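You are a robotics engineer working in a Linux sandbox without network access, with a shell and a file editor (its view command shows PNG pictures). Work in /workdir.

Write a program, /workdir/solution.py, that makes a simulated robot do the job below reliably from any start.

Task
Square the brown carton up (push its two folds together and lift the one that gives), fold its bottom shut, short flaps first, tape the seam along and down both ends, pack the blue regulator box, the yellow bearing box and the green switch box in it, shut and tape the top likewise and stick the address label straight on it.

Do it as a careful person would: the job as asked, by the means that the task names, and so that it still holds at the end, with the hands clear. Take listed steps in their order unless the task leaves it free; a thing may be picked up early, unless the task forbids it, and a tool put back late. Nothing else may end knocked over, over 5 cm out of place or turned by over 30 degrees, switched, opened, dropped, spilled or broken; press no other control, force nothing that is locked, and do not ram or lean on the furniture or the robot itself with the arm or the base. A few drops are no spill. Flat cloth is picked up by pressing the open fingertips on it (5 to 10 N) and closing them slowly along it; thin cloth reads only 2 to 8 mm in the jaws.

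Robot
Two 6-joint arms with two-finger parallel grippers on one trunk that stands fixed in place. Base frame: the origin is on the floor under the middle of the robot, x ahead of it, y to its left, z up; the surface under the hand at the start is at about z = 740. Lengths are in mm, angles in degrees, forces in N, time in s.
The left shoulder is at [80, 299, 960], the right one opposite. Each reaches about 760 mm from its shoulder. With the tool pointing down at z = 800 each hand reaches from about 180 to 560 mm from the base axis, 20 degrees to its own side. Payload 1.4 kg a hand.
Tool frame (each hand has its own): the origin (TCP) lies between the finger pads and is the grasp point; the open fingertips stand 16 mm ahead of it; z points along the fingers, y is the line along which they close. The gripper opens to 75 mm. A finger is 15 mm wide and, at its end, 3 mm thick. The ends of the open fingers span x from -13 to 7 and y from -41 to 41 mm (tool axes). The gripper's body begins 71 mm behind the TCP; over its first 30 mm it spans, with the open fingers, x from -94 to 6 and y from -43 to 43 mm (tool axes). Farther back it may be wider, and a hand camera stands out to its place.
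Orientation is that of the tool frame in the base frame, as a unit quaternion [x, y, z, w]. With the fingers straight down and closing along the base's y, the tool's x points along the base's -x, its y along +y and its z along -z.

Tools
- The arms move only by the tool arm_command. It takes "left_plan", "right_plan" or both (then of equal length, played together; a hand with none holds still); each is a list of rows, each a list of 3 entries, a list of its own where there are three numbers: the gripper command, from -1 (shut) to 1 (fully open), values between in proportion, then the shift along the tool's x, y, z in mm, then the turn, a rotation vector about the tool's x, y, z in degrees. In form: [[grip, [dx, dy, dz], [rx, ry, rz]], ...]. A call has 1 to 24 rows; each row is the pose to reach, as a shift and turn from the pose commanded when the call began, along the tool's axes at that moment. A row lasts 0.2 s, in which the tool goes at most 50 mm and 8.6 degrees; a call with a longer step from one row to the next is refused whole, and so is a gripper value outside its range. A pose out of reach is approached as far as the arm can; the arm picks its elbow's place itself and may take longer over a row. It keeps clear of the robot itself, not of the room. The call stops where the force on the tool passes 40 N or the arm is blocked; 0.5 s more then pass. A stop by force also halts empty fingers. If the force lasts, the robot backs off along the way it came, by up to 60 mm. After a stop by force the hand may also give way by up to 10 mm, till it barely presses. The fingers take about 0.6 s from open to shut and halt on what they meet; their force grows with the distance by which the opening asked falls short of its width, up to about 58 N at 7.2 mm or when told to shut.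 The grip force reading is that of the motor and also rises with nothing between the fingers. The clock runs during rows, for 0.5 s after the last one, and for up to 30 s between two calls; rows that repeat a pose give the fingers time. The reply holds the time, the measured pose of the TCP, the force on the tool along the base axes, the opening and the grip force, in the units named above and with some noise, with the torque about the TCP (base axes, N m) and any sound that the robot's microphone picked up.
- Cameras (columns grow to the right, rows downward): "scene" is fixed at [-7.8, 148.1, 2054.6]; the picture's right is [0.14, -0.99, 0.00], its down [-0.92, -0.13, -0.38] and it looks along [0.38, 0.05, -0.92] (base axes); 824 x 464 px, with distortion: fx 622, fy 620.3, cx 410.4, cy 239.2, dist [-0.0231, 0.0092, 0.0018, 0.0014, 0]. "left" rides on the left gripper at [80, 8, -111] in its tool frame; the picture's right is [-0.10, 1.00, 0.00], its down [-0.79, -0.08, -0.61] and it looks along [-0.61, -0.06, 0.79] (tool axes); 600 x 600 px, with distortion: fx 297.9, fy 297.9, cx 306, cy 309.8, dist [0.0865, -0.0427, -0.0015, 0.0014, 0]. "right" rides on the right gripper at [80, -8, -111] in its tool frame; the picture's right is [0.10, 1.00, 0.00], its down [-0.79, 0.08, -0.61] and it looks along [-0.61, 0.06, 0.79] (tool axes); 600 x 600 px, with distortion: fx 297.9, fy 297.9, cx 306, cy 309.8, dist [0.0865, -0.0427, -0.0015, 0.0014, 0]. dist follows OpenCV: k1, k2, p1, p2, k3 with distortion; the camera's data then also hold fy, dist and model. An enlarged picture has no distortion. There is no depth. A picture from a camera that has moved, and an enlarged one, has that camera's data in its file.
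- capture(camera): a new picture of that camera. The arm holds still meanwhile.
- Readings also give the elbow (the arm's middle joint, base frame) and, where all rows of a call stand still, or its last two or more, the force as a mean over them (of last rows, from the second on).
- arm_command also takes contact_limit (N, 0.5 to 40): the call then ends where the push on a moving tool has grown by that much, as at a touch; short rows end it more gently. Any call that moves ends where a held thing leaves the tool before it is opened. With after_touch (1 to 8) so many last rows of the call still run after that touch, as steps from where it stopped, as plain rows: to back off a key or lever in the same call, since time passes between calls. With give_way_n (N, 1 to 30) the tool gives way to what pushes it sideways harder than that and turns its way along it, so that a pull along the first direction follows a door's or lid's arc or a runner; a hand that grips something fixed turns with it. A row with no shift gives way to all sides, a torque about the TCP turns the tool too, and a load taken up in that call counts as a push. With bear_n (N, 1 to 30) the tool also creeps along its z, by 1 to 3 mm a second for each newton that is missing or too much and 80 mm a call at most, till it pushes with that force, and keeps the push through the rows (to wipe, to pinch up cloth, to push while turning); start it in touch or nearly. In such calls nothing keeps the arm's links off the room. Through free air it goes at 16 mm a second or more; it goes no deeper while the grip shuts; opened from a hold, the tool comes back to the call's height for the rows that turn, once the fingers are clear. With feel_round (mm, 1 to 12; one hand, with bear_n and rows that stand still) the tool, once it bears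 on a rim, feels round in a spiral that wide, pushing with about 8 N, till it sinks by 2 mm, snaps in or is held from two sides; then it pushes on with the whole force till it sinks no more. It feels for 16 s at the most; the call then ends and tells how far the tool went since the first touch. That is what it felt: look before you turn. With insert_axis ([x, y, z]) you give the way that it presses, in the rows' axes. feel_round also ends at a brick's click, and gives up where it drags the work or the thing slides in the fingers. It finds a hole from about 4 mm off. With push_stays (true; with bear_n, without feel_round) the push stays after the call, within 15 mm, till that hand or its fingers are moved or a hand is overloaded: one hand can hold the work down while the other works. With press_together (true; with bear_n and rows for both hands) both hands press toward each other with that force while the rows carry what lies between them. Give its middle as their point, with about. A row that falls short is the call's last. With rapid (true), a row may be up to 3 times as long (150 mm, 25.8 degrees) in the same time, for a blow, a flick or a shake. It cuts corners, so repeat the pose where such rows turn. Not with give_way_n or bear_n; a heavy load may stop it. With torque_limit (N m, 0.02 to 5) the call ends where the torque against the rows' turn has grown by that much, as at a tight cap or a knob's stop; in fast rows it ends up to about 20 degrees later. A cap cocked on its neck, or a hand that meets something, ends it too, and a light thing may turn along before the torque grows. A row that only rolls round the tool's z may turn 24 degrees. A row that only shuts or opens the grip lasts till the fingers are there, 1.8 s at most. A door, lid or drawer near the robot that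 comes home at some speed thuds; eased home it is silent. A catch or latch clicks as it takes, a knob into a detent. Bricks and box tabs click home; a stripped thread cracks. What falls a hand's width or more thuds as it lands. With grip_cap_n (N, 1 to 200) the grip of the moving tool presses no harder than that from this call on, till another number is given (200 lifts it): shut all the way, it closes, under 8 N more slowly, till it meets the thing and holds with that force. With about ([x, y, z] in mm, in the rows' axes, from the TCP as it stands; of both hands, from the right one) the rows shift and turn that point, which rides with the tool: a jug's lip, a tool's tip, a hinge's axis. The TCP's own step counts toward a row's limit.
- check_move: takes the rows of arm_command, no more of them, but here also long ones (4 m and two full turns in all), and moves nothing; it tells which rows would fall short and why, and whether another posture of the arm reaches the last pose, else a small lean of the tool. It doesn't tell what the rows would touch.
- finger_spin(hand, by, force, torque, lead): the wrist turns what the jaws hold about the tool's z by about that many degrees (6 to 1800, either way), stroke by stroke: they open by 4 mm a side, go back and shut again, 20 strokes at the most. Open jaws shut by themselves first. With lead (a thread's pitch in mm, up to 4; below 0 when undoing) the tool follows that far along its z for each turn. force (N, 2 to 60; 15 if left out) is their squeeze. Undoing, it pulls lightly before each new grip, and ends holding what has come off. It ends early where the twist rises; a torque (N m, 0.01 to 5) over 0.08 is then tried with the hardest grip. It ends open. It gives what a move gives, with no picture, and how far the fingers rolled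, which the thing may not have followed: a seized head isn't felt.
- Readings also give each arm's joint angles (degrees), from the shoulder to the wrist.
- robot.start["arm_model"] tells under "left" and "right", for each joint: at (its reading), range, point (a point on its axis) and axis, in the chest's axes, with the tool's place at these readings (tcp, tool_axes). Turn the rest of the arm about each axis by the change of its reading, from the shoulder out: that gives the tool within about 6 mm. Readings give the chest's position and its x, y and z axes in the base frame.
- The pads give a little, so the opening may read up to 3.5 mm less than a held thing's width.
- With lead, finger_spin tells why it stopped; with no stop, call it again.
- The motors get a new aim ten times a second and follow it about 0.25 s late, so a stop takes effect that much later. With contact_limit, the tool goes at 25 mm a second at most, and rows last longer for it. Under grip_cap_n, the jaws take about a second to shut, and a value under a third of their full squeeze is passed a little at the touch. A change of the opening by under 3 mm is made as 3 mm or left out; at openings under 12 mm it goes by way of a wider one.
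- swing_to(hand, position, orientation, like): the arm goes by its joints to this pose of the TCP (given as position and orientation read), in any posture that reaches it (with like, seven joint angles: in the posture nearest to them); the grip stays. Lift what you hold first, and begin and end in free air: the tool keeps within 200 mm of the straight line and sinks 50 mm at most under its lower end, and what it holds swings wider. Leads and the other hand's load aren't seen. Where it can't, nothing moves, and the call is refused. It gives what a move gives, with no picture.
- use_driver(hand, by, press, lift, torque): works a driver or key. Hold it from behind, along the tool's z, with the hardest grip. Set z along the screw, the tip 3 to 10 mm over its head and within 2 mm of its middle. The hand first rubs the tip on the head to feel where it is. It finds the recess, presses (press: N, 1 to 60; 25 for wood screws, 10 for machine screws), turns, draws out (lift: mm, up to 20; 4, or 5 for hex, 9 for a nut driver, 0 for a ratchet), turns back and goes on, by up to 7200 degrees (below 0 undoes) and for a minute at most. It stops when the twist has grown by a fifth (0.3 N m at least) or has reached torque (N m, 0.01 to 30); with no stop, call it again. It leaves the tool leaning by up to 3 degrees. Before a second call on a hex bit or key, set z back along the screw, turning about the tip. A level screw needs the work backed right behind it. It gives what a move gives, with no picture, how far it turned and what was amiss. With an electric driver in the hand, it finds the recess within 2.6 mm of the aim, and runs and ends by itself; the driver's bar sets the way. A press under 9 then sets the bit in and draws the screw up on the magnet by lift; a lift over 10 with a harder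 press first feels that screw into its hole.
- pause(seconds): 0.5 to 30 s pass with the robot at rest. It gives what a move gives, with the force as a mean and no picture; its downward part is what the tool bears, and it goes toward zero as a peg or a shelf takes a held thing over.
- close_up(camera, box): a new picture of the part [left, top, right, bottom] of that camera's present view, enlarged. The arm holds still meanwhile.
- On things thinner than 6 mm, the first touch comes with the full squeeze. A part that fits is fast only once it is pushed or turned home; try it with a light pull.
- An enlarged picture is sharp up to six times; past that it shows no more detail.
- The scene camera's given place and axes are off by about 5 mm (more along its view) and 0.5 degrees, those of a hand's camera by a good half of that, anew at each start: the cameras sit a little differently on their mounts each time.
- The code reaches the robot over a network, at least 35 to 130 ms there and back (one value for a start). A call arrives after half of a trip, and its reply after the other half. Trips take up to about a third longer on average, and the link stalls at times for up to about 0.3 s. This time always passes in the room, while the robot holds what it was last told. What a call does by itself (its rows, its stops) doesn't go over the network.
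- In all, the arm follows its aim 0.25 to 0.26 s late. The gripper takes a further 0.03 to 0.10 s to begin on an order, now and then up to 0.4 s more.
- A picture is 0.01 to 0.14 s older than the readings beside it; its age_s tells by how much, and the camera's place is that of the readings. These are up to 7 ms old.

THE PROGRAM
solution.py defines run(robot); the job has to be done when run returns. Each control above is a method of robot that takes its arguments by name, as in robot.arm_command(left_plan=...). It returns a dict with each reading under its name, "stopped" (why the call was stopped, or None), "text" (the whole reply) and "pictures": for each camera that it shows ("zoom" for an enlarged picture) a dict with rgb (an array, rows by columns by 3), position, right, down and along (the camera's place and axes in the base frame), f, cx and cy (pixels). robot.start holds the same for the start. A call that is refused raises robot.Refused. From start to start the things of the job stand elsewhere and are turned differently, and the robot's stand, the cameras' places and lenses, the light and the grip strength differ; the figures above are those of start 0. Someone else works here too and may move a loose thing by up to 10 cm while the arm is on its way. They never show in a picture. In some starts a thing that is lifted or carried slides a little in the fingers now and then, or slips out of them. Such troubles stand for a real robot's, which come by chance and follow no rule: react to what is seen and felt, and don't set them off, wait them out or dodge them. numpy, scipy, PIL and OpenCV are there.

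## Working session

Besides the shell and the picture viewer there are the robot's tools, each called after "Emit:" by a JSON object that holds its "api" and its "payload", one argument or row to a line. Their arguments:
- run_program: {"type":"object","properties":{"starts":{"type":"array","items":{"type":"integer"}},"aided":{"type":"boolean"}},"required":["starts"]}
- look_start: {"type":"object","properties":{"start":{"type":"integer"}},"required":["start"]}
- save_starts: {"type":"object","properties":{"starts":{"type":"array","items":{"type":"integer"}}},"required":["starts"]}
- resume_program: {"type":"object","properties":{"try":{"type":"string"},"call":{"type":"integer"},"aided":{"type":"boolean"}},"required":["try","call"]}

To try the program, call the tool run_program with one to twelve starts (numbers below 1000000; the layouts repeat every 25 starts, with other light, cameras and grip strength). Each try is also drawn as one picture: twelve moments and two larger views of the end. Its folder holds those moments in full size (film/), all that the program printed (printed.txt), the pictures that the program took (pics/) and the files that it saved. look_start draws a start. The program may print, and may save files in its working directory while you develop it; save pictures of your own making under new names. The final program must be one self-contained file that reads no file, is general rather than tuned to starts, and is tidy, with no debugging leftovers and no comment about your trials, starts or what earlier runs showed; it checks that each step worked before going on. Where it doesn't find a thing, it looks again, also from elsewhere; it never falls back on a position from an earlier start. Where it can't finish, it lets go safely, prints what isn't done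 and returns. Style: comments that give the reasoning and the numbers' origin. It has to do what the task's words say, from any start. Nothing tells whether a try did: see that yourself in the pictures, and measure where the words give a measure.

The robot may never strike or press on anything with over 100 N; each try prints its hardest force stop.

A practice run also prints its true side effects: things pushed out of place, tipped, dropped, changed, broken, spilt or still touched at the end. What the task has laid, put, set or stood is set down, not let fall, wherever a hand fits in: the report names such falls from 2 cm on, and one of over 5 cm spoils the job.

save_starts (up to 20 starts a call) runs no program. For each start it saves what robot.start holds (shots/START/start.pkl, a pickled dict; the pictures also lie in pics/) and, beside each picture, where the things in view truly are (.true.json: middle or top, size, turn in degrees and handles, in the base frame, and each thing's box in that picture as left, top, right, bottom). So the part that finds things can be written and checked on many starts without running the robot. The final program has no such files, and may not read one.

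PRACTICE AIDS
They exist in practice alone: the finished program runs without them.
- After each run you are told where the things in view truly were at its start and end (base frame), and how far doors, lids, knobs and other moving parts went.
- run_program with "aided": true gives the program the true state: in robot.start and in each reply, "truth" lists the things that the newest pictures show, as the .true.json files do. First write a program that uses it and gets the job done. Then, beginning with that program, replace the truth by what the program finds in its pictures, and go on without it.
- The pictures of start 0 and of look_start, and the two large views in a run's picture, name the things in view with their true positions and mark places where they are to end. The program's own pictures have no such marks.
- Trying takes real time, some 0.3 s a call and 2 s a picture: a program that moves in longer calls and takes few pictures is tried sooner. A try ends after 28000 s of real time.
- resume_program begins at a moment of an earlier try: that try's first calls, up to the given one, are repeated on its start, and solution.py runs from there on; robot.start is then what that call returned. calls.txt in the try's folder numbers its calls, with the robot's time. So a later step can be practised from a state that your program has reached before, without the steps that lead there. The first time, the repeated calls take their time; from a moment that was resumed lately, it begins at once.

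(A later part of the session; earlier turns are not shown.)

```bash
cd /workdir && sed -n 1,360p src/f_steps.py
```

```text
# ---------------------------------------------------------------------------- getting ready
# A step looks first and returns True if its aim is reached. Otherwise it acts, and `Job.do`
# calls it again.

# Camera place, point looked at and roll for the left hand, mirrored for the right one. Of the
# poses in reach, these leave the least doubt about the fingertips: about 1.3 mm.
CALIBRATION_POSES = (((370, 220, 940), (460, 70), 0), ((290, 320, 990), (520, -130), -120),
                     ((460, 90, 1020), (500, 140), -20), ((450, 380, 940), (550, 20), 40),
                     ((430, 180, 1080), (420, 170), 0), ((340, 300, 910), (550, -50), -20))


def find_carton(job):
    job.arms.rest()
    return job.find(job.carton, radius=450, turn=70)


def calibrate(job):
    """Fit cameras and joint offsets to the flat carton's outline, seen from many postures."""
    def posture(side, eye, target, roll):
        mirror = np.array([1, SIGN[side], 1])
        return looking(eye * mirror, (*target, TABLE) * mirror, roll * SIGN[side])

    arms, carton = job.arms, job.look()
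    before = job.seen
    views = []
    for left, right in zip(CALIBRATION_POSES, CALIBRATION_POSES[::-1]):
        arms.travel(left=posture("left", *left), right=posture("right", *right),
                    jaws=both(lambda side: 75))
        views += [job.picture(side) for side in SIDES]
    place = carton.frame
    if gap(place, job.look().frame)[0] > 5:
        raise Setback("the carton was moved meanwhile")
    support, values = fit(carton, carton.values, before + views, (40, 25, 15, 8, 4, 3), calibrate=True)
    if support < carton.enough:
        raise Setback("the pictures of the carton disagree")
    carton.values = values
    return True


def find_tools(job):
    job.find(job.label, radius=560, turn=60)
    job.gun_home = job.find(job.gun, radius=620, turn=180).frame
    return True


# ---------------------------------------------------------------------------- handling the tape gun

def gun_grasp(x, z, backward=False, lean=0):
    return pose((x, -17, z), rot(Y, -lean) @ axes(-Z, X if backward else -X))


# The right wrist can hold the gun upright over the seam only with the backward grasp, and reaches
# that grasp only when the nose points to the right. So the gun waits that way, beside the work.
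PLAIN_GRASP = gun_grasp(-58, -3)
TAPING_GRASP = gun_grasp(-34, -5, backward=True, lean=9)
GUN_PARK = spot(430, -470, -90, Gun().height)


def holding_gun(job, G, *loads):
    """The command that holds the gun at G against its weight and other loads."""
    weight = at(G, Gun.MASS_CENTRE), -Gun.WEIGHT * Z
    return bearing("right", G @ job.held["right"][1], weight, *loads)


def grip(job, side, thing, grasp, opening, force, height):
    """Take a thing that lies on the table, with a last look at it from just above."""
    arms = job.arms
    planned = thing.frame
    arms.travel(jaws={side: opening}, **{side: leaned(side, raised(planned @ grasp, height))})
    job.sight(thing)
    if (np.array(gap(planned, thing.frame)) > (20, 10)).any():
        raise Setback(f"the {thing.name} has been moved")
    arms.settle(side, thing.frame @ grasp, speed=100)
    if abs(arms.fingers(side, 0, force) - thing.width) > 7:
        arms.fingers(side, opening)
        raise Setback(f"the jaws did not get the {thing.name}")
    job.take(side, thing, grasp)


def take_gun(job, grasp):
    grip(job, "right", job.gun, grasp, 50, 200, 70)
    job.arms.move(right=holding_gun(job, raised(job.gun.frame, 45)), speed=100)


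def put_gun(job, G):
    arms, grasp = job.arms, job.held["right"][1]
    arms.travel(right=holding_gun(job, raised(G, 45)))
    arms.move(right=[holding_gun(job, raised(G, 15)), holding_gun(job, G), G @ grasp], speed=60)
    job.let_go("right", 50)
    arms.move(right=leaned("right", raised(G @ grasp, 70)))


def move_gun(job, G):
    distance, angle = gap(job.find(job.gun, turn=180).frame, G)
    if distance < 25 and angle < 10:
        return True
    take_gun(job, PLAIN_GRASP)
    put_gun(job, G)


def put_away(job, side):
    """Set down what a hand still holds after a setback. The label would stick, so it stays."""
    thing, grasp = job.held[side] or (None, None)
    if isinstance(thing, Gun):
        put_gun(job, GUN_PARK)
    elif isinstance(thing, Box):
        put_box_down(job)


# ---------------------------------------------------------------------------- squaring the carton up

SHUT = both(lambda side: 0)


def drag_flat(job):
    """Draw the flat carton to where both hands reach it and nothing is in their way."""
    arms, carton = job.arms, job.look()
    # 154 is the carton's half depth and a finger's width; the left hand needs 130 mm beside it.
    goal = spot(min(445, job.label.values[0] - Label.LENGTH / 2 - 154), 50)
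    start = carton.frame
    distance, angle = gap(start, goal)
    if distance < 20 and angle < 5:
        return True
    if abs(start[1, 3] - goal[1, 3]) > 40:
        # Sideways first, so as not to shove the boxes that stand beyond it.
        goal[0, 3] = min(goal[0, 3], start[0, 3])
    # The soft arms and the fingers' creep leave it a fifth of the way behind, 25 mm at most.
    way = goal[:3, 3] - start[:3, 3]
    beyond = pose(unit(way) * min(25, 10 + norm(way) / 5)) @ goal

    def on_top(side, F, height, force=0):
        place = at(F, (-25, 35 if side == "left" else -170, 12 + height))
        T = with_point(place, F[:3, :3] @ rot(X, -15 * SIGN[side]) @ DOWN)
        return pressing(side, leaned(side, T), -force * Z)

    arms.travel(jaws=SHUT, **both(lambda side: on_top(side, start, 70)))
    job.confirm(carton)
    job.expect(FlatCarton((*goal[:2, 3], 0)))
    arms.move(speed=50, **both(lambda side: [on_top(side, start, 0), on_top(side, start, 0, 5)]))
    arms.move(speed=60, turn=15, **both(lambda side: [
        on_top(side, blend(start, beyond, t), 0, 5) for t in (0.25, 0.5, 0.75, 1)]))
    arms.move(**both(lambda side: on_top(side, beyond, 70)))


def stop_finger(F, lean=45, aside=0, height=0):
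    """The left hand's shut fingers on the table, as a stop just beside the left fold."""
    return F @ with_point((0, 127 + aside, height), rot(X, -lean) @ DOWN)


FORWARD = rot(Y, -20) @ DOWN  # the right hand has to reach out to come to the carton's middle


def open_up(job):
    """Push the two folds together and lift the right one, till the flat carton springs open."""
    arms, carton = job.arms, job.look()
    if isinstance(carton, Carton) and carton.values[3] > 20:
        return True
    F = carton.frame

    def stop(push, lean=45):
        # The table's friction takes the rest of the push.
        return pressing("left", stop_finger(F, lean), F[:3, :3] @ (0, -0.7 * push, -6))

    def finger(inward, height, lean=0):
        return F @ with_point((0, inward - 290, height + 2), rot(X, lean) @ FORWARD)

    def pushing(inward, height, push, lean=0, sunk=0):
        toward_stop = F[:3, :3] @ unit((0, LONG + WIDE - inward, -height))
        return pressing("right", finger(inward + 2, height - sunk, lean), push * toward_stop, (-3, 0, 10))

    def lift(height, push):
        inward = (LONG + WIDE) * (1 - unit((LONG + WIDE, height))[0])
        arms.move(left=stop(push), right=pushing(inward, height, push), speed=40)
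        return norm(at(arms.where("left"), FINGERTIP) - at(arms.where("right"), FINGERTIP))

    def arc(corner, push):
        # The finger slides down the wall as that comes upright, so that it keeps to the corner.
        share = ramp(corner, 30, 80)
        return pushing(WIDE * (1 - cosd(corner)), WIDE * sind(corner), push, 8 - 16 * share, 14 * share)

    arms.travel(left=stop_finger(F, height=70), right=finger(-22, 70), jaws=SHUT)
    job.confirm(carton)
    job.expect(*[Carton([*carton.values[:3], corner, 0, 0, 0, 0], lying=True) for corner in (40, 20)])
    arms.move(left=stop_finger(F, height=18), right=finger(-22, 18))
    arms.move(left=stop_finger(F, height=-16), right=finger(-22, -6), speed=30)
    arms.move(right=[finger(-22, -2), finger(12, -2)], speed=30)
    lift(40, 5)
    # So near its dead centre the push has a lever of a millimetre or two: it takes 10 to 25 N.
    span = lift(80, 6)
    if not any(lift(80, push) < span - 15 for push in range(10, 31, 4)):
        lift(3, 3)
        raise Setback("the folds did not give")
    arms.move(left=stop(4, 50), right=[arc(corner, 5) for corner in (55, 70, 85, 95, 105)], speed=60)
    arms.move(right=[arc(corner, 0) for corner in (90, 75, 60, 45, 35)] + [finger(-5, 150)], speed=80)
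    arms.move(left=[stop_finger(F, 50, 15, 10), stop_finger(F, 40, 60, 130)])


def astride(F, corner, dip, half=30):
    """The right hand's open jaws astride the right fold, pointing `dip` below level."""
    fold = np.array([-LONG / 2 - WIDE * cosd(corner), 2 + WIDE * sind(corner)])
    across, wall = np.array([sind(dip), cosd(dip)]), -np.array([sind(corner), cosd(corner)])
    # One fingertip lies on the upper wall, the other on the right wall once that is steep enough.
    normal = wall if corner > dip else -across
    middle = np.linalg.solve([(0, 1), normal], [fold[1] + 3 - half * across[1],
                                                3 + normal @ (fold + half * across)])
    return F @ with_point((0, *middle), rot(X, 90 - dip) @ FORWARD)


def square_up(job):
    """The walls spring back by 44 degrees from where they are held, so hold them at 135."""
    arms, carton = job.arms, job.look()
    F, start = carton.frame, carton.values[3]
    if start > 83:
        return True

    def hand(corner, share=1):
        # Inward as long as the wall is low, downward past upright: that way the carton stays put.
        force = (0, np.interp(corner, (0, 30, 60, 90, 130), (4, 4, 5, 3, 0)),
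                 -np.interp(corner, (0, 30, 60, 90, 120, 150), (0, 1, 3, 6, 4, 3)))
        T = astride(F, corner, np.interp(corner, (90, 150), (64, 77)))
        return pressing("right", T, share * F[:3, :3] @ force)

    arms.travel(left=stop_finger(F, 50, 3, 70), right=pose((0, -20, 35)) @ hand(start, 0),
                jaws={"left": 0, "right": 60})
    job.confirm(carton)
    job.expect(*[Carton([*carton.values[:3], corner, 0, 0, 0, 0], lying=True) for corner in (90, 70)])
    arms.move(left=stop_finger(F, 50, 3, 18))
    arms.move(left=stop_finger(F, 50, 3, -16), speed=30)
    arms.move(right=[pose((0, -15, 0)) @ hand(start, 0), hand(start, 0)]
              + [hand(corner) for corner in np.linspace(start + 5, 95, 6)], speed=50)
    arms.move(left=[stop_finger(F, 50, 25, 10), stop_finger(F, 30, 130, 130)])
    # The creases give with a time constant of 3 s. The last 6 degrees only press on the stop.
    arms.move(right=[hand(corner) for corner in (110, 125, 135, 141)], speed=40, wait=11)
    away = pose((0, -40, 60)) @ hand(85, 0)
    try:
        arms.move(right=[hand(corner, 0) for corner in (135, 120, 105, 90)] + [away], speed=60)
    except Setback:  # the robot takes the fold's leaving the open jaws for a slip
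        arms.move(right=away, speed=60)


def stand_up(job):
    """Lift the lying tube by the upper bottom flap, draw it near and roll it onto its far end."""
    arms, carton = job.arms, job.look()
    if not carton.lying:
        return True
    x, y, yaw = 435, 10, 15  # where both hands reach the short flaps
    half = 51 + FLAP
    lying_edge = at(carton.frame, (half, 0, 0))
    standing_edge = at(spot(x, y, yaw), (-HALF_WIDTH, 0, 0))

    def tube(way, height, tilt):
        """The tube's middle with its lower far edge so far on its way, and tilted about it."""
        edge = lying_edge + (standing_edge - lying_edge) * way + height * Z
        heading = carton.values[2] + (yaw - carton.values[2]) * way ** 2
        return with_point(edge, rot(Z, heading) @ rot(Y, tilt), (half, 0, -HALF_WIDTH))

    def pinch(K, bend):
        """The left hand on the flap, which is bent up so that the wrist stays in its range."""
        flap = K[:3, :3] @ rot(Y, bend) @ -X
        return pose(at(K, (-51, 35, 86.5)) + 60 * flap, axes(-flap, K[:3, 1]))

    def rim(K, R, depth, low):
        """The open jaws round the flap's edge."""
        return pose(at(K, (-half, 35, 86.5)) + R @ (0, low, depth), R)

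    first = raised(rim(tube(0, 0, 0), pinch(tube(0, 0, 0), 25)[:3, :3], 15, 0), 8)
    arms.travel(left=pose((-35, 0, 15)) @ first, jaws={"left": 75})
    job.confirm(carton)
    job.expect(Carton([x, y + 20, yaw, 85, 0, 0, 0, 0]))
    arms.move(left=first, speed=60)
    arms.move(left=pinch(tube(0, 0, 5), 20), jaws={"left": 0}, speed=50, wait=0.8)
    if not 0.8 < arms.opening("left") < 7:
        raise Setback("the jaws did not get the flap")
    # Hanging from the flap it slopes by 50 degrees; set on its edge, it goes over at 57.
    arms.move(left=[pinch(tube(*stage), bend) for stage, bend in (
        ((0.1, 0, 20), 18), ((0.35, 5, 35), 15), ((0.6, 12, 45), 10), ((1, 12, 50), 8))], speed=80)
    arms.move(left=[pinch(tube(1, -5, 50), 8), pinch(tube(1, -5, 62), -2)], speed=40)
    # It rolls on inside the open jaws; a flap that was bent inward would block the short ones.
    R = pinch(tube(1, 0, 60), 0)[:3, :3]
    arms.move(left=rim(tube(1, 0, 63), R, 25, 0), jaws={"left": 37.5}, wait=0.4)
    arms.move(left=[rim(tube(1, 0, tilt), R, 25, -15) for tilt in (70, 80, 90)], speed=50)
    last = rim(tube(1, 0, 90), R, 25, 0)
    arms.move(left=last, jaws={"left": 75}, wait=0.4)
    arms.move(left=[leaned("left", last @ pose((0, 0, -back))) for back in (30, 60)])


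# ---------------------------------------------------------------------------- sliding and turning it

def clamp(side, K, half, gap=0, force=0, bear=0, pitch=None, lean=25):
    """A hand's shut fingertips on one of two opposite walls, on the y axis of K."""
    s = SIGN[side]
    if pitch is None:  # the hand on the far side has to reach out more
        pitch = np.interp(-s * yaw_of(K), (-50, 0, 50), (-8, -30, -50))
    point = (-3, -3 * s, 16)
    T = K @ with_point((0, s * (half + gap), 0), rot(Y, pitch) @ rot(X, -s * lean) @ DOWN, point)
    return pressing(side, T, -s * force * K[:3, 1] + bear * Z, point)


def place(job, x, y, yaw):
    """Slide the standing carton between two fingertips; a wide turn takes several holds."""
    arms, carton = job.arms, job.look()
    turn = yaw - carton.values[2]
    if norm(carton.values[:2] - (x, y)) < 15 and abs(turn) < 6:
        return True
    # The line between the fingertips can lie within 55 degrees of the base's y.
    holds = [(np.clip(axis + turn, -55, 55) - axis, axis, half)
             for quarter, half in ((0, HALF_LENGTH), (90, HALF_WIDTH))
             for axis in [wrap(carton.values[2] + quarter, 180)] if abs(axis) < 62]
    turn, axis, half = min(holds, key=lambda hold: abs(turn - hold[0]))
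    # Tape is slippery, so the end walls are taken beside its lane.
    offset = pose((-35 if half == HALF_LENGTH else 0, 0, 0))
    start = spot(*carton.values[:2], axis, carton.height - 30)
    end = spot(x, y, axis + turn, carton.height - 30)
    force = 5 if carton.other_end else 3.5  # packed, it is heavier

    def hand(side, K, gap=0, force=0, height=0):
        return clamp(side, raised(K @ offset, height), half, gap, force)

    arms.travel(jaws=SHUT, **both(lambda side: hand(side, start, 30, height=75)))
    job.confirm(carton)
    job.expect(carton.but((x, y, carton.values[2] + turn)))
    arms.move(**both(lambda side: hand(side, start, 20)))
    arms.move(speed=50, **both(lambda side: [hand(side, start), hand(side, start, 0, force)]))
    arms.move(speed=100, turn=30, **both(lambda side: [
        hand(side, blend(start, end, t), 0, force) for t in np.linspace(0, 1, 10)[1:]]))
    arms.move(speed=80, **both(lambda side: hand(side, end, 20)))
    arms.move(**both(lambda side: hand(side, end, 30, height=75)))


def tumble(job):
    """Turn the carton a quarter over, by letting it swing between two fingertips off its middle."""
    arms, carton = job.arms, job.look()
    if carton.other_end and not carton.lying:
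        return True
    x, y = carton.tube(carton.values)[:2, 3]
    yaw = carton.values[2]
    if carton.lying:
        # Held at the open end, it comes upright. The rows are x, height and the hands' pitch.
        way = ((-57, 100, -45), (-57, 135, -22), (-57, 165, 0), (-30, 145, 0), (0, 125, 0), (0, 107, -8))
        after = Carton([x, y, yaw, 90, 0, 0, 0, 0], other_end=90)
    else:
        # Held near the robot, it comes to lie with the open end that way.
        way = ((-45, 135, -48), (-45, 180, -25), (-45, 208, -12), (-20, 180, -12), (20, 160, -12),
               (20, 135, -12))
        after = Carton([x + 25, y, yaw, 90, 0, 0, 0, 0], lying=True, other_end=90)

    def hand(side, row, gap=0, force=0, bear=0, height=0):
        K = spot(x, y, yaw) @ pose((row[0], 0, row[1] + height))
        return clamp(side, K, HALF_LENGTH, gap, force, bear, row[2], 40)

    arms.travel(jaws=SHUT, **both(lambda side: hand(side, way[0], 30, height=100)))
    job.confirm(carton)
    job.expect(after)
    arms.move(**both(lambda side: hand(side, way[0], 15)))
    # 10 N on each wall carry its 1.2 N surely, and still let it turn.
    arms.move(speed=50, **both(lambda side: [hand(side, way[0], 0, force) for force in (0, 3, 10)]))
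    arms.move(speed=60, wait=0.6, **both(lambda side: [hand(side, row, 0, 10, 1) for row in way[1:3]]))
    arms.move(speed=60, **both(lambda side: [
```

```bash
cd /workdir && sed -n 361,720p src/f_steps.py
```

```text
        hand(side, row, 0, 10, bear) for row, bear in zip(way[3:], (0.8, 0.5, 0))]))
    arms.move(speed=80, **both(lambda side: hand(side, way[-1], 25)))
    arms.move(**both(lambda side: hand(side, way[-1], 40, height=100)))


# ---------------------------------------------------------------------------- folding the flaps

def edge_force(inward, angle, stiffness):
    """The force on a flap's edge that holds it at this angle.

    A crease (N m per radian) yields past 11 degrees, to 0.36 of its stiffness. The untaped
    carton shears under any level push, so the force is as nearly downward as 7.5 N allow.
    """
    bend = max(angle, 6)
    across = stiffness * np.radians(min(bend, 11 + 0.36 * (bend - 11))) / FLAP * 1000
    along = min(across * cosd(angle) / sind(max(angle, 1)), np.sqrt(max(7.5 ** 2 - across ** 2, 0)))
    return (across * (cosd(angle) * inward - sind(angle) * Z)
            - max(along, 0) * (sind(angle) * inward + cosd(angle) * Z))


def on_edge(side, carton, flap, angle, share=1, height=0, yaw=0, lane=0):
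    """A hand with the straight side of its shut fingers across a flap's edge."""
    crease, inward = carton.crease(flap)
    outward = sind(angle) * Z - cosd(angle) * inward
    edge = crease + FLAP * (sind(angle) * inward + cosd(angle) * Z) + 1.5 * min(1, angle / 45) * outward
    if flap == "far":  # it can only be drawn toward the hand
        heading, slant = -inward, np.interp(angle, (0, 40, 90), (68, 62, 52))
    else:
        heading, slant = inward, np.interp(angle, (0, 45, 90, 112, 135, 150), (78, 72, 60, 50, 34, 22))
    R = rot(Z, yaw) @ axes(sind(slant) * heading - cosd(slant) * Z, -Z)
    point = np.subtract(FINGER_BACK, (0, 0, np.interp(angle, (0, 90), (20, 14))))
    T = with_point(edge + height * Z + lane * carton.frame[:3, 0], R, point)
    force = edge_force(inward, angle, 1.15 if flap in ("near", "far") else 0.72)
    return pressing(side, T, share * force, point)


def fold_short_flaps(job):
    """Fold both at once, so that their pushes cancel, and as far in as they go."""
    arms, carton = job.arms, job.look()
    if min(carton.angle("left"), carton.angle("right")) > 70:
        return True

    def hand(side, angle, share=1, height=0):
        yaw = SIGN[side] * np.interp(angle, (30, 90), (20, 6))
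        # Over the packed boxes the fingers have room only beyond the middle.
        return on_edge(side, carton, side, angle, share, height, yaw, 20 if carton.other_end else 0)

    arms.travel(jaws=SHUT, **both(lambda side: hand(side, 0, 0, 40)))
    job.confirm(carton)
    job.expect(carton.but(left=88, right=88))
    arms.move(speed=30, **both(lambda side: [hand(side, 0, 0, -5), hand(side, 0)]))
    # Held for 7 s at their stop, they spring back just to level and let the long flaps pass.
    angles = (10, 20, 30, 45, 60, 75, 90, 105, 120, 130, 138)
    arms.move(speed=50, wait=7, **both(lambda side: [hand(side, angle) for angle in angles]))
    arms.move(speed=100, **both(lambda side: [hand(side, angle, 0, 3) for angle in (138, 120, 100, 80)]
                                + [hand(side, 60, 0, 70)]))


def fold_long_flap(job, flap):
    """Fold it shut once. It springs back half way, low enough for one hand to shut both."""
    arms, carton = job.arms, job.look()
    start = carton.angle(flap)
    if start > 38:
        return True
    side, yaw = ("right", 15) if flap == "near" else ("left", -30)

    def hand(angle, share=1, height=0):
        return {side: on_edge(side, carton, flap, angle, share, height, yaw)}

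    def way(angles, *manner):
        return {side: [hand(angle, *manner)[side] for angle in angles]}

    start = max(start, 0)
    arms.travel(jaws={side: 0}, **hand(start, 0, 45))
    job.confirm(carton)
    job.expect(carton.but(**{flap: 48}), carton.but(**{flap: 25}))
    arms.move(**hand(start, 0, 15))
    arms.move(speed=40, **hand(start, 0, -5))
    angles = [start] + [angle for angle in (5, 10, 15, 20, 30, 40, 50, 60, 70, 80, 90) if angle > start]
    arms.move(speed=50, wait=4, **way(angles))
    arms.move(**way((80, 60, 40), 0, 10))
    arms.move(**hand(30, 0, 50))


# ---------------------------------------------------------------------------- taping

TAPING_PLACE = (425, -50, 17)  # here the gun reaches from the right end wall to the far edge


def holder(S, height, force=0, across=0):
    """The left hand, its jaws across the seam, near the seam's left end."""
    point = (-5, 0, 16)
    R = S[:3, :3] @ rot(X, -np.interp(height, (0, 90), (20, 32))) @ axes(-Z, Y)
    return pressing("left", with_point(at(S, (across, 80, height)), R, point), -force * Z, point)


def hold_shut(job, carton):
    """Press both long flaps down with the left hand, one finger on each, beside the tape's lane."""
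    arms, S = job.arms, carton.frame
    between_edges = FLAP * (sind(carton.angle("near")) - sind(carton.angle("far"))) / 2
    arms.travel(left=holder(S, 95), jaws={"left": 75})
    job.confirm(carton)
    arms.settle("left", holder(S, 70, 0, between_edges))
    # 24 N are twice what the creases need; the rest keeps the carton from sliding under the gun.
    for height, force, opening in ((45, 0, 75), (30, 4, 72), (20, 10, 66), (8, 18, 60), (0, 24, 56)):
        arms.move(left=holder(S, height, force, between_edges * height / 45), jaws={"left": opening},
                  speed=60)
    if at(inverse(S) @ arms.where("left"), FINGERTIP)[2] > 12:
        raise Setback("the long flaps do not go down")


def run_gun(job, S):
    """Roll tape up the right end wall and along the seam, and cut it at the far edge."""
    arms = job.arms
    seam = S[:3, 1]
    wall = -HALF_LENGTH - 12  # the roller's middle when it touches the wall

    def roller_at(along, height, lean, push=0, down=0):
        """The gun nose down, its handle `lean` ahead; the roller pushes along the seam and down."""
        place = at(S, (0, along, height))
        G = with_point(place, axes(np.cross(Z, seam), -sind(lean) * seam - cosd(lean) * Z), Gun.ROLLER)
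        return holding_gun(job, G, (place, down * Z - push * seam))

    def roller():
        return at(inverse(S) @ arms.where("right") @ inverse(TAPING_GRASP), Gun.ROLLER)

    arms.travel(right=roller_at(wall - 40, 20, -12))
    arms.move(right=roller_at(wall - 25, -65, -12), speed=80)
    # The tape takes hold only under a firm push.
    arms.move(right=[roller_at(wall, -65, -12), roller_at(wall, -65, -12, 6)], speed=30)
    arms.move(right=roller_at(wall, -15, -12, 6), speed=40)
    # At the top edge the push would fling the roller off the carton, so it creeps up and eases.
    for height in range(-8, 35, 6):
        arms.move(right=roller_at(wall, height, -12, np.interp(height, (-8, 10), (5, 3))), speed=30)
        if roller()[2] > 5:
            break
    arms.move(right=[roller_at(-112, 13, -8, 1, 1), roller_at(-105, 11, -5, 0, 6),
                     roller_at(-30, 11, 5, 0, 6)], speed=40)
    if roller()[1] < -60:
        raise Setback("the gun did not get over the edge")
    # By now the tape holds the flaps, and the left hand is in the way.
    arms.move(left=[holder(S, 0), pose(20 * seam) @ holder(S, 50)], speed=60)
    arms.rest("left")
    arms.move(right=roller_at(105, 11, 5, 0, 6), speed=60)
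    # As the roller drops over the edge, the blade behind it comes down on the tape.
    arms.move(right=[roller_at(140, 11, 5, 0, 3)] + [roller_at(142, -12, 5, 0, down) for down in (2, 6)],
              speed=40)
    arms.move(right=[roller_at(145, 40, 5), roller_at(0, 70, 0)], speed=80)


def colour_on(views, colour, points, normal):
    """The share of a flat patch that shows a colour, in the picture that shows most of it."""
    shares = [0]
    for view in views:
        seen = sample(view.map(colour), view.project(points))[:, 0]
        if unit(view.place()[:3, 3] - points.mean(0)) @ normal > 0.3 and np.isfinite(seen).mean() > 0.5:
            shares.append(np.nanmean(seen))
    return max(shares)


def tape_seen(job):
    """Whether tape lies down the right end wall, along the seam and down the left end wall."""
    S = job.carton.frame
    seam = [(0, along, 0) for along in range(-115, 116, 10)]
    right, left = [[(x, s * HALF_LENGTH, -depth) for x in (-6, 6) for depth in range(6, 37, 6)]
                   for s in (-1, 1)]
    return [colour_on(job.seen, "tape", at(S, points), normal) > 0.7
            for points, normal in ((right, -S[:3, 1]), (seam, Z), (left, S[:3, 1]))]


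def tape(job):
    """The gun lays tape well only up a wall, so each end gets a stroke, with a half turn between."""
    job.do(place, *TAPING_PLACE)
    right, seam, left = tape_seen(job)
    if right and seam and left:
        return True
    if right and job.carton.taped:
        job.carton.values[2] += 180  # it looks the same both ways round
        job.do(place, *TAPING_PLACE, tries=6)
    job.do(move_gun, GUN_PARK)
    carton = job.look()
    hold_shut(job, carton)
    shut = Carton([*carton.values[:4], 90, 90, 90, 90], other_end=carton.other_end, taped=True)
    job.expect(shut)
    job.sight(shut)
    take_gun(job, TAPING_GRASP)
    run_gun(job, shut.frame)
    put_gun(job, GUN_PARK)


# ---------------------------------------------------------------------------- packing

PACKING_PLACE = (395, 100, 0)  # near the left shoulder, or the hand would not reach over the rim


def box_grasp(box):
    """The most upright grasp of a box that the left arm reaches, and its tilt; or None."""
    height = box.size[2] / 2
    turns = range(0, 360, 90 if box.size[0] == box.size[1] else 180)
    choices = itertools.product(range(-55, 56, 5), range(-15, 16, 5), (0, 8, -8), turns)
    for tilt, crook, skew, turn in sorted(choices, key=lambda c: np.abs(c[:3]) @ (0.1, 0.25, 0.2)):
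        # The fingertips stay 4 mm above the table; the box aligns itself between the jaws.
        grasp = pose((0, 0, max(height - 14, 20 - height) + 0.4 * abs(crook)),
                     rot(Z, turn + skew) @ rot(X, crook) @ DOWN @ rot(Y, tilt))
        if min(margin("left", raised(box.frame @ grasp, up)) for up in (0, 50)) > 3:
            return grasp, tilt
    return None, None


def draw_nearer(job, box):
    """Hook the fingers over the far upper edge of a box that is out of reach and pull it in."""
    arms, B = job.arms, box.frame
    outward = unit((B[:3, 3] - arm_base("left")) * (1, 1, 0))
    reach = (box.size[:2] / 2 / (np.abs(outward @ B[:3, :2]) + 1e-6)).min()
    point = (7, 0, 2)
    T = with_point(at(B, (0, 0, box.size[2] / 2)) + (reach + 8) * outward,
                   axes(sind(50) * outward - cosd(50) * Z, -outward), point)
    pulled = pose(-115 * outward) @ T
    arms.travel(left=pose(45 * Z - 15 * outward) @ T, jaws={"left": 25})
    job.confirm(box)
    arms.move(left=[raised(T, 10), T, pressing("left", T, -2 * Z, point)], speed=50)
    arms.move(left=pressing("left", pulled, -2 * Z - 2 * outward, point), speed=60)
    box.values[:2] -= 100 * outward[:2]
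    arms.move(left=[pose(8 * outward + 10 * Z) @ pulled, raised(pulled, 60)])


def put_box_down(job):
    """Set the held box down where it can be taken from straight above, well clear of the rest."""
    arms = job.arms
    box, grasp = job.held["left"]
    places = [spot(x, y, yaw, box.height) for x in range(370, 481, 20) for y in range(300, 441, 20)
              for yaw in (0, 90, 180, 270)]
    places = [B for B in places if (B @ grasp)[1, 1] > 0.9 and margin("left", B @ grasp) > 3]
    B = max(places, key=lambda B: min(
        [norm(np.maximum(np.abs(at(inverse(T), B[:3, 3])) - half, 0)) for T, half in arms.blocks.values()]
        + [110]) - 0.1 * B[0, 3])
    arms.travel(left=leaned("left", raised(B @ grasp, 50)))
    arms.move(left=B @ grasp, speed=60)
    job.let_go("left", 75)
    arms.move(left=leaned("left", raised(B @ grasp, 60)))


def is_packed(job, box):
    """Whether the box's colour shows inside the carton's rim."""
    x, y = np.mgrid[-75:76:3, -110:111:3]
    points = at(job.carton.frame, np.dstack([x, y, np.full(x.shape, -40)]))
    area = [9 * np.nansum(sample(view.map(box.colour), view.project(points))[..., 0])
            for view in job.seen if unit(view.place()[:3, 3] - points[0, 0])[2] > 0.8]
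    return max(area, default=0) > 300  # a third of what its sticker leaves of the smallest top


def pack(job, box, lane, floor):
    """Set a box into the carton, `lane` beyond its middle and `floor` above the table."""
    arms = job.arms
    job.do(place, *PACKING_PLACE)
    if box.height > TABLE + box.size[2] / 2:
        if is_packed(job, box):
            return True
        box.height = TABLE + box.size[2] / 2
    arms.travel(left=viewpoint("left", np.array([500, 380, TABLE])))
    box.values = np.array([500.0, 350, 0])
    grasp, tilt = box_grasp(job.find(box, radius=350, turn=90))
    if grasp is None:
        return draw_nearer(job, box)
    # 20 N hold it surely and do not dent it.
    grip(job, "left", box, grasp, 75, 20, 50)
    arms.move(left=raised(box.frame @ grasp, 50))
    if tilt:  # a tilted hand would not fit into the carton
        return put_box_down(job)
    # The hand is 86 mm wide, so it leans toward the carton's middle.
    crook = -8 * np.sign(lane)
    T = spot(*job.carton.values[:3]) @ pose((lane, 0, floor + box.size[2] / 2 + grasp[2, 3] + 2),
                                             rot(Y, crook) @ axes(-Z, Y))
    above = [leaned("left", pose((*T[:2, 3], TABLE + up), T[:3, :3])) for up in (232, 140)]
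    arms.travel(left=above[0])
    job.confirm(job.carton)
    arms.move(left=[above[1], raised(T, 15)], speed=120)
    arms.move(left=T, speed=40)
    box.height += floor
    job.let_go("left", arms.opening("left") + 7)
    arms.move(left=[T @ pose((0, 0, -35)), *above[::-1]], speed=120)


# ---------------------------------------------------------------------------- the label

LABELLING_PLACE = (405, 190, 0)  # leaves the right arm room to lie level behind the label


def at_label(L, along, pitch, height):
    """The right hand, nearly level, its jaws above and below the label's plane."""
    return L @ pose((along, 0, height), rot(Y, pitch) @ axes(X, Y))


def peel_label(job):
    """Pinch the end that stands out of the feeder and draw the label straight off."""
    arms, label = job.arms, job.label
    end = -Label.LENGTH / 2
    if job.held["right"]:
        arms.rest("right")
        job.views(label)
        if colour_on(job.seen, "pale", at(label.frame, face_points(label.local, (0.4, 0.6, 0.8))), Z) < 0.3:
            return True
        job.held["right"], arms.carried["right"] = None, np.zeros((0, 4))
    L = job.find(label).frame
    arms.travel(right=at_label(L, end - 63, 10, 60), jaws={"right": 30})
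    job.confirm(label)
    arms.settle("right", at_label(L, end - 40, 10, 5))
    arms.settle("right", at_label(L, end, 10, 5), speed=50)
    arms.fingers("right", 0, 200)
    job.take("right", label, at_label(pose(), end, 10, 0))
    arms.move(right=[at_label(L, end - back, 10, height)
                     for back, height in ((33, 8), (73, 15), (113, 25), (133, 90))], speed=40)
    arms.blocks["feeder"] = label.block()


def stick_label(job):
    """Lay the label along the middle of the near long flap and press it on with the left hand."""
    arms, S = job.arms, job.carton.frame
    L = S @ pose((-FLAP / 2, 0, 0), rot(Z, 90))
    end = -Label.LENGTH / 2

    def thumb(along, height, force=0):
        R = S[:3, :3] @ rot(X, -25) @ axes(-Z, Y)
        return pressing("left", with_point(at(L, (along, 0, height)), R), -force * Z)

    if not job.held["right"]:
        arms.rest()
        label = job.find(Label((*L[:2, 3], yaw_of(L)), L[2, 3]), radius=60)
        if abs(wrap(label.values[2] - yaw_of(L), 180)) > 8:
            raise Unfinished("the label is on, but askew")
        return True
    # It droops by 20 degrees, and is drawn 15 mm toward the hand as it is laid down.
    arms.travel(right=at_label(L, end + 37, 25, 110))
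    job.confirm(job.carton)
    arms.settle("right", at_label(L, end + 37, 25, 85), speed=50)
    arms.move(right=[at_label(L, end + ahead, 25, height)
                     for ahead, height in ((26, 50), (18, 28), (15, 10))], speed=30)
    arms.travel(left=thumb(35, 60), jaws={"left": 45})
    arms.move(left=[thumb(35, 10), thumb(35, 0), thumb(35, 0, 8)], speed=50)
    job.held["right"], arms.carried["right"] = None, np.zeros((0, 4))
    arms.fingers("right", 12)
    arms.move(right=[at_label(L, end - 15, 25, 16), at_label(L, end - 40, 25, 40)], speed=30)
    arms.move(right=at_label(L, end - 130, 25, 90))
    arms.move(left=[thumb(35, 0), thumb(35, 25)] + [
        thumb(along, height, force) for along in (0, -40)
        for height, force in ((25, 0), (0, 0), (0, 8), (0, 0), (25, 0))], speed=50)
    arms.move(left=thumb(-40, 80))
```

```bash
cd /workdir && for s in 0 12 22 6; do echo "== $s"; ls runs/068_start$s | tr '\n' ' '; echo; cut -c1-220 runs/068_start$s/log.txt | head -30; done
```

```text
== 0
calls.txt film film.png log.txt mark0001.pkl mark0023.pkl mark0043.pkl mark0063.pkl mark0083.pkl marks.pkl pics printed.txt solution.py v0008.jpg v0008.pkl v0012.jpg v0012.pkl v0016.jpg v0016.pkl v0021.jpg v0021.pkl v0028.jpg v0028.pkl v0032.jpg v0032.pkl v0036.jpg v0036.pkl v0041.jpg v0041.pkl v0048.jpg v0048.pkl v0052.jpg v0052.pkl v0056.jpg v0056.pkl v0061.jpg v0061.pkl v0068.jpg v0068.pkl v0072.jpg v0072.pkl v0076.jpg v0076.pkl v0081.jpg v0081.pkl v0088.jpg v0088.pkl v0092.jpg v0092.pkl v0096.jpg v0096.pkl v0101.jpg v0101.pkl 
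STEP 1 t=1 [0] find_carton  #0
    3 find_carton:1103 l tip[ 286  252 1028] e[-1  1 -0] r[0 0 0] F[2 0 2] o75.0 | r tip[ 286 -251 1029] e[-1 -0 -0] r[-0  0 -0] F[2 0 2] o75.0
  see 8 FlatCarton#0 slr s=0.38 [459.6 108.8   0.8] (0.8s) TRUE mid[455.  90. 747.] in[410.0, 175.0, 828.0] 0 bw=178 lw=2 rw=2
    9 find:1026 r tip[ 447 -103  931] e[-1 -1  4] r[ 0 -0  0] F[-8 -5 -2] o75.0
  see 12 FlatCarton#0 slr s=0.47 [450.5 175.5   2.3] (0.8s) TRUE mid[455.  90. 747.] in[410.0, 175.0, 828.0] 0 bw=178 lw=2 rw=2
    13 find:1026 r tip[454 -92 910] e[ 1 -0 -4] r[-0  1 -1] F[8 5 1] o75.0
  see 16 FlatCarton#0 slr s=0.48 [454.5 179.8   2.5] (1.0s) TRUE mid[455.  90. 747.] in[410.0, 175.0, 828.0] 0 bw=178 lw=2 rw=2
    18 find:1026 r tip[ 459 -102  913] e[-1  1 -1] r[-0 -0  1] F[6 4 2] o75.0
  see 21 FlatCarton#0 slr s=0.30 [461.1  76.3  -0.2] (0.6s) TRUE mid[455.  90. 747.] in[410.0, 175.0, 828.0] 0 bw=178 lw=2 rw=2
  ## find_carton: the carton is not to be seen
    22 back_off:1078 r tip[ 455 -103 1007] e[-0  2 -6] r[-0  0 -0] F[-1 -0 -3] o75.0
STEP 23 t=35 [0] find_carton  #1
    25 find_carton:1103 r tip[ 287 -251 1029] e[0 0 1] r[-0  0 -0] F[ 2 -3  3] o75.0
  see 28 FlatCarton#0 slr s=0.39 [459.8 109.3   0.8] (0.6s) TRUE mid[455.  90. 747.] in[410.0, 175.0, 828.0] 0 bw=178 lw=2 rw=2
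    29 find:1026 r tip[ 447 -104  931] e[-1 -2  4] r[ 1 -0  0] F[-6 -4 -2] o75.0
  see 32 FlatCarton#0 slr s=0.46 [450.1 175.3   2.4] (0.9s) TRUE mid[455.  90. 747.] in[410.0, 175.0, 828.0] 0 bw=178 lw=2 rw=2
    33 find:1026 r tip[453 -92 908] e[-0 -0 -5] r[-0  1 -1] F[5 3 0] o75.0
  see 36 FlatCarton#0 slr s=0.48 [454.2 180.1   2.5] (0.9s) TRUE mid[455.  90. 747.] in[410.0, 175.0, 828.0] 0 bw=178 lw=2 rw=2
    38 find:1026 r tip[ 457 -103  912] e[-2  1 -2] r[-1  0  0] F[3 2 0] o75.0
  see 41 FlatCarton#0 slr s=0.31 [461.2  76.8  -0.2] (0.7s) TRUE mid[455.  90. 747.] in[410.0, 175.0, 828.0] 0 bw=178 lw=2 rw=2
  ## find_carton: the carton is not to be seen
    42 back_off:1078 r tip[ 453 -105 1003] e[-1  1 -8] r[-1  1  0] F[-3  0 -3] o75.0
STEP 43 t=67 [0] find_carton  #2
    45 find_carton:1103 r tip[ 287 -251 1028] e[ 0 -0 -1] r[-0  0 -0] F[1 0 1] o75.0
  see 48 FlatCarton#0 slr s=0.38 [459.7 108.1   0.8] (0.6s) TRUE mid[455.  90. 747.] in[410.0, 175.0, 828.0] 0 bw=178 lw=2 rw=2
    49 find:1026 r tip[ 446 -104  929] e[-2 -2  2] r[ 0 -0  0] F[-8 -4 -3] o75.0
  see 52 FlatCarton#0 slr s=0.47 [450.  175.6   2.5] (1.0s) TRUE mid[455.  90. 747.] in[410.0, 175.0, 828.0] 0 bw=178 lw=2 rw=2
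    53 find:1026 r tip[454 -93 909] e[ 1 -2 -4] r[-0  1 -1] F[ 1 -0 -1] o75.0
  see 56 FlatCarton#0 slr s=0.47 [454.4 179.6   2.5] (0.7s) TRUE mid[455.  90. 747.] in[410.0, 175.0, 828.0] 0 bw=178 lw=2 rw=2
    58 find:1026 r tip[ 459 -103  913] e[-1  0 -1] r[-0 -0  1] F[ 1 -0  1] o75.0
== 12
calls.txt film film.png log.txt mark0001.pkl mark0022.pkl mark0041.pkl mark0059.pkl mark0077.pkl mark0126.pkl marks.pkl pics printed.txt solution.py v0008.jpg v0008.pkl v0012.jpg v0012.pkl v0016.jpg v0016.pkl v0021.jpg v0021.pkl v0027.jpg v0027.pkl v0031.jpg v0031.pkl v0035.jpg v0035.pkl v0039.jpg v0039.pkl v0045.jpg v0045.pkl v0049.jpg v0049.pkl v0053.jpg v0053.pkl v0057.jpg v0057.pkl v0063.jpg v0063.pkl v0067.jpg v0067.pkl v0071.jpg v0071.pkl v0075.jpg v0075.pkl v0081.jpg v0081.pkl v0085.jpg v0085.pkl v0089.jpg v0089.pkl v0112.jpg v0112.pkl v0116.jpg v0116.pkl v0120.jpg v0120.pkl v0124.jpg v0124.pkl v0130.jpg v0130.pkl v0134.jpg v0134.pkl v0138.jpg v0138.pkl v0142.jpg v0142.pkl 
STEP 1 t=1 [0] find_carton  #0
    3 find_carton:1103 l tip[ 285  251 1029] e[-1  0  0] r[0 0 0] F[1 1 1] o75.0 | r tip[ 285 -251 1029] e[-1 -0  0] r[-0  1 -0] F[-0 -1 -0] o75.0
  see 8 FlatCarton#0 slr s=0.46 [499.5 305.6 -26.1] (0.9s) TRUE mid[452.5 240.5 747. ] front[491.0, 316.0, 742.0] tilt0 yaw-117 in[451.0, 337.0, 828.0] -27 bw=178 lw=2 rw=2
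    9 find:1026 r tip[ 447 -105  931] e[-1 -3  4] r[ 1 -0  0] F[-7 -4 -3] o75.0
  see 12 FlatCarton#0 slr s=0.52 [495.  312.1 -26.8] (1.0s) TRUE mid[452.5 240.5 747. ] front[491.0, 316.0, 742.0] tilt0 yaw-117 in[451.0, 337.0, 828.0] -27 bw=178 rw=2
    13 find:1026 r tip[454 -91 909] e[ 1  1 -4] r[-0  1 -0] F[7 5 2] o75.0
  see 16 FlatCarton#0 slr s=0.13 [444.4 221.8 -28. ] (0.7s) TRUE mid[452.5 240.5 747. ] front[491.0, 316.0, 742.0] tilt0 yaw-117 in[451.0, 337.0, 828.0] -27 bw=178 lw=2 rw=2
    18 find:1026 r tip[ 458 -103  909] e[-1  0 -4] r[-1  0  1] F[-1 -0 -0] o75.0
  see 21 FlatCarton#0 slr s=0.68 [494.9 314.3 -26.3] (0.6s) TRUE mid[452.5 240.5 747. ] front[491.0, 316.0, 742.0] tilt0 yaw-117 in[451.0, 337.0, 828.0] -27 bw=178 lw=2 rw=2
STEP 22 t=33 [1] calibrate  #0
    24 look:1039 r tip[ 288 -252 1029] e[ 1 -1 -0] r[-0  0 -0] F[0 0 0] o75.0
  see 27 FlatCarton#0 slr s=0.46 [498.7 307.9 -26.5] (0.7s) TRUE mid[452.5 240.5 747. ] front[491.0, 316.0, 742.0] tilt0 yaw-117 in[451.0, 337.0, 828.0] -27 bw=178 lw=2 rw=2
    28 find:1026 l tip[445 241 917] e[-2  2  1] r[-0 -0 -0] F[-9  3 -2] o75.0
  see 31 FlatCarton#0 slr s=0.57 [502.  306.5 -25.6] (0.8s) TRUE mid[452.5 240.5 747. ] front[491.0, 316.0, 742.0] tilt0 yaw-117 in[451.0, 337.0, 828.0] -27 bw=178 lw=2 rw=2
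    32 find:1026 l tip[448 231 913] e[-0 -1 -2] r[-0  0 -1] F[-5  0 -3] o75.0
  see 35 FlatCarton#0 slr s=0.60 [500.7 308.9 -25.6] (0.7s) TRUE mid[452.5 240.5 747. ] front[491.0, 316.0, 742.0] tilt0 yaw-117 in[451.0, 337.0, 828.0] -27 bw=178 lw=2 rw=2
    36 find:1026 l tip[450 247 912] e[-1  1 -3] r[0 0 1] F[-3  1 -1] o75.0
  see 39 FlatCarton#0 slr s=0.56 [500.3 303.9 -25.8] (0.7s) TRUE mid[452.5 240.5 747. ] front[491.0, 316.0, 742.0] tilt0 yaw-117 in[451.0, 337.0, 828.0] -27 bw=178 lw=2 rw=2
  ## calibrate: the carton is not to be seen
    40 back_off:1078 l tip[ 450  248 1004] e[ 1  0 -8] r[-0  1 -0] F[-1  0 -2] o75.0
STEP 41 t=62 [1] calibrate  #1
    42 look:1039 l tip[ 286  252 1029] e[-1  1  1] r[ 0  1 -0] F[2 0 3] o75.0
  see 45 FlatCarton#0 slr s=0.47 [498.  307.7 -26.5] (0.5s) TRUE mid[452.5 240.5 747. ] front[491.0, 316.0, 742.0] tilt0 yaw-117 in[451.0, 337.0, 828.0] -27 bw=178 lw=2 rw=2
    46 find:1026 l tip[446 240 918] e[-1  1  2] r[-0 -0 -0] F[-7  1 -2] o75.0
  see 49 FlatCarton#0 slr s=0.56 [503.2 309.4 -26.2] (0.6s) TRUE mid[452.5 240.5 747. ] front[491.0, 316.0, 742.0] tilt0 yaw-117 in[451.0, 337.0, 828.0] -27 bw=178 lw=2 rw=2
    50 find:1026 l tip[449 231 913] e[ 0 -2 -2] r[-0  0 -1] F[ 5 -0  2] o75.0
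  see 53 FlatCarton#0 slr s=0.59 [500.3 308.8 -25.6] (0.7s) TRUE mid[452.5 240.5 747. ] front[491.0, 316.0, 742.0] tilt0 yaw-117 in[451.0, 337.0, 828.0] -27 bw=178 lw=2 rw=2
    54 find:1026 l tip[451 248 914] e[ 0  2 -1] r[0 0 1] F[-2 -0 -1] o75.0
  see 57 FlatCarton#0 slr s=0.56 [500.2 303.6 -25.8] (0.7s) TRUE mid[452.5 240.5 747. ] front[491.0, 316.0, 742.0] tilt0 yaw-117 in[451.0, 337.0, 828.0] -27 bw=178 lw=2 rw=2
  ## calibrate: the carton is not to be seen
== 22
calls.txt film film.png log.txt mark0001.pkl mark0023.pkl mark0043.pkl mark0063.pkl mark0083.pkl marks.pkl pics printed.txt solution.py v0008.jpg v0008.pkl v0012.jpg v0012.pkl v0016.jpg v0016.pkl v0021.jpg v0021.pkl v0028.jpg v0028.pkl v0032.jpg v0032.pkl v0036.jpg v0036.pkl v0041.jpg v0041.pkl v0048.jpg v0048.pkl v0052.jpg v0052.pkl v0056.jpg v0056.pkl v0061.jpg v0061.pkl v0068.jpg v0068.pkl v0072.jpg v0072.pkl v0076.jpg v0076.pkl v0081.jpg v0081.pkl v0088.jpg v0088.pkl v0092.jpg v0092.pkl v0096.jpg v0096.pkl v0101.jpg v0101.pkl 
STEP 1 t=1 [0] find_carton  #0
    3 find_carton:1103 l tip[ 288  252 1029] e[2 1 0] r[0 0 0] F[1 0 1] o74.9 | r tip[ 288 -253 1030] e[ 1 -2  1] r[-0 -0 -0] F[ 1  3 -0] o74.9
  see 8 FlatCarton#0 slr s=0.29 [504.3 124.7  10.3] (0.8s) TRUE front[515.0, 141.0, 742.0] tilt0 yaw-77 in[471.0, 132.0, 828.0] 13 lw=2
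    9 find:1026 r tip[ 446 -103  929] e[-2 -2  2] r[ 0 -0  0] F[-5 -3 -1] o74.9
  see 12 FlatCarton#0 slr s=0.33 [514.6 106.6  11.8] (0.7s) TRUE mid[533.5  58.5 747. ] in[471.0, 132.0, 828.0] 13 bw=178 lw=2 rw=2
    13 find:1026 r tip[454 -92 909] e[ 1 -1 -4] r[-0  0 -0] F[-0 -1 -1] o74.9
  see 16 FlatCarton#0 slr s=0.40 [516.1 126.9   9.6] (0.7s) TRUE in[471.0, 132.0, 828.0] 13 bw=178 lw=2
    18 find:1026 r tip[ 458 -102  909] e[-1  1 -5] r[-1  0  1] F[1 0 0] o74.9
  see 21 FlatCarton#0 slr s=0.16 [537.8  43.6   8.5] (0.8s) TRUE mid[533.5  58.  747. ] front[515.0, 141.0, 742.0] tilt0 yaw-77 in[471.0, 132.0, 828.0] 13 bw=178 lw=2
  ## find_carton: the carton is not to be seen
    22 back_off:1078 r tip[ 455 -104  999] e[ 0  1 -9] r[-1  1  0] F[-1  1 -2] o74.9
STEP 23 t=35 [0] find_carton  #1
    25 find_carton:1103 r tip[ 287 -251 1029] e[ 0 -1 -0] r[-0  0 -0] F[2 0 2] o74.9
  see 28 FlatCarton#0 slr s=0.27 [504.8 123.6  10.1] (0.6s) TRUE front[515.0, 141.0, 742.0] tilt0 yaw-77 in[471.0, 132.0, 828.0] 13 lw=2
    29 find:1026 r tip[ 445 -103  929] e[-3 -2  3] r[0 0 0] F[-3 -2 -0] o74.9
  see 32 FlatCarton#0 slr s=0.33 [514.5 107.   11.8] (0.7s) TRUE mid[533.5  58.5 747. ] in[471.0, 132.0, 828.0] 13 bw=178 lw=2 rw=2
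    33 find:1026 r tip[453 -92 908] e[-0 -1 -5] r[-0  1 -0] F[1 1 0] o74.9
  see 36 FlatCarton#0 slr s=0.39 [515.9 127.    9.7] (0.7s) TRUE in[471.0, 132.0, 828.0] 13 bw=178 lw=2
    38 find:1026 r tip[ 458 -102  909] e[-1  1 -5] r[-0  0  0] F[-2  0 -1] o74.9
  see 41 FlatCarton#0 slr s=0.17 [537.5  43.    8.6] (0.6s) TRUE mid[533.5  58.  747. ] front[515.0, 141.0, 742.0] tilt0 yaw-77 in[471.0, 132.0, 828.0] 13 bw=178 lw=2
  ## find_carton: the carton is not to be seen
    42 back_off:1078 r tip[ 456 -106 1002] e[ 1  0 -6] r[-0  1  0] F[7 3 3] o74.9
STEP 43 t=68 [0] find_carton  #2
    45 find_carton:1103 r tip[ 287 -251 1029] e[ 0 -0  0] r[-0  0  0] F[-0  1 -1] o74.9
  see 48 FlatCarton#0 slr s=0.28 [504.6 123.9  10.2] (0.8s) TRUE front[515.0, 141.0, 742.0] tilt0 yaw-77 in[471.0, 132.0, 828.0] 13 lw=2
    49 find:1026 r tip[ 446 -104  929] e[-1 -2  2] r[ 0 -0  0] F[-1 -1  1] o74.9
  see 52 FlatCarton#0 slr s=0.52 [509.5 130.2  11.7] (0.6s) TRUE mid[533.5  58.5 747. ] in[471.0, 132.0, 828.0] 13 bw=178 lw=2 rw=2
    53 find:1026 r tip[453 -91 909] e[ 0 -0 -5] r[ 0  1 -0] F[6 4 1] o74.9
  see 56 FlatCarton#0 slr s=0.39 [515.6 127.    9.7] (0.7s) TRUE in[471.0, 132.0, 828.0] 13 bw=178 lw=2
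    58 find:1026 r tip[ 458 -102  908] e[-2  1 -5] r[-1  1  0] F[ 1  0 -2] o74.9
== 6
calls.txt film film.png log.txt mark0001.pkl marks.pkl pics printed.txt solution.py 
STEP 1 t=1 [0] find_carton  #0
    2 find_carton:1103 l tip[342 412 943] e[ 59 149 -78] r[19 50 71] F[-0  1 -1] o75.1 | r tip[270  50 943] e[-13 313 -78] r[-19  51 -70] F[ 0  0 -0] o75.1
  ## find_carton: the robot refused: 1.0026666666666664 is not a number from -1 to 1
    3 back_off:1078 l tip[342 412 943] e[  3   1 -99] r[-4 11 -0] F[-0  1 -1] o75.1
  ## while getting the left hand free: the robot refused: 1.0026666666666664 is not a number from -1 to 1
    4 back_off:1078 l tip[342 412 943] e[  3   1 -99] r[-4 11 -0] F[-0  1 -1] o75.1
  ## while getting the left hand free: the robot refused: 1.0026666666666664 is not a number from -1 to 1
     margin right -3 [267.   50.  989.3] [54.2 39.3 49.5 91.2 89.6 53.9]
    5 back_off:1078 r tip[270  50 943] e[  2   4 -99] r[-15   9   0] F[ 0  0 -0] o75.1
  ## while getting the right hand free: the robot refused: 1.0026666666666664 is not a number from -1 to 1
     margin right -3 [267.   50.  989.3] [54.2 39.3 49.5 91.2 89.6 53.9]
    6 back_off:1078 r tip[270  50 943] e[  2   4 -99] r[-15   9   0] F[ 0  0 -0] o75.1
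  ## while getting the right hand free: the robot refused: 1.0026666666666664 is not a number from -1 to 1
    7 find_carton:1103 l tip[342 412 943] e[ 59 149 -78] r[19 50 71] F[-0  1 -1] o75.1 | r tip[270  50 943] e[-13 313 -78] r[-19  51 -70] F[ 0  0 -0] o75.1
  ## find_carton: the robot refused: 1.0026666666666664 is not a number from -1 to 1
    8 back_off:1078 l tip[342 412 943] e[  3   1 -99] r[-4 11 -0] F[-0  1 -1] o75.1
  ## while getting the left hand free: the robot refused: 1.0026666666666664 is not a number from -1 to 1
    9 back_off:1078 l tip[342 412 943] e[  3   1 -99] r[-4 11 -0] F[-0  1 -1] o75.1
  ## while getting the left hand free: the robot refused: 1.0026666666666664 is not a number from -1 to 1
     margin right -3 [267.   50.  989.3] [54.2 39.3 49.5 91.2 89.6 53.9]
    10 back_off:1078 r tip[270  50 943] e[  2   4 -99] r[-15   9   0] F[ 0  0 -0] o75.1
  ## while getting the right hand free: the robot refused: 1.0026666666666664 is not a number from -1 to 1
     margin right -3 [267.   50.  989.3] [54.2 39.3 49.5 91.2 89.6 53.9]
    11 back_off:1078 r tip[270  50 943] e[  2   4 -99] r[-15   9   0] F[ 0  0 -0] o75.1
  ## while getting the right hand free: the robot refused: 1.0026666666666664 is not a number from -1 to 1
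    12 find_carton:1103 l tip[342 412 943] e[ 59 149 -78] r[19 50 71] F[-0  1 -1] o75.1 | r tip[270  50 943] e[-13 313 -78] r[-19  51 -70] F[ 0  0 -0] o75.1
  ## find_carton: the robot refused: 1.0026666666666664 is not a number from -1 to 1
    13 back_off:1078 l tip[342 412 943] e[  3   1 -99] r[-4 11 -0] F[-0  1 -1] o75.1
  ## while getting the left hand free: the robot refused: 1.0026666666666664 is not a number from -1 to 1
    14 back_off:1078 l tip[342 412 943] e[  3   1 -99] r[-4 11 -0] F[-0  1 -1] o75.1
```

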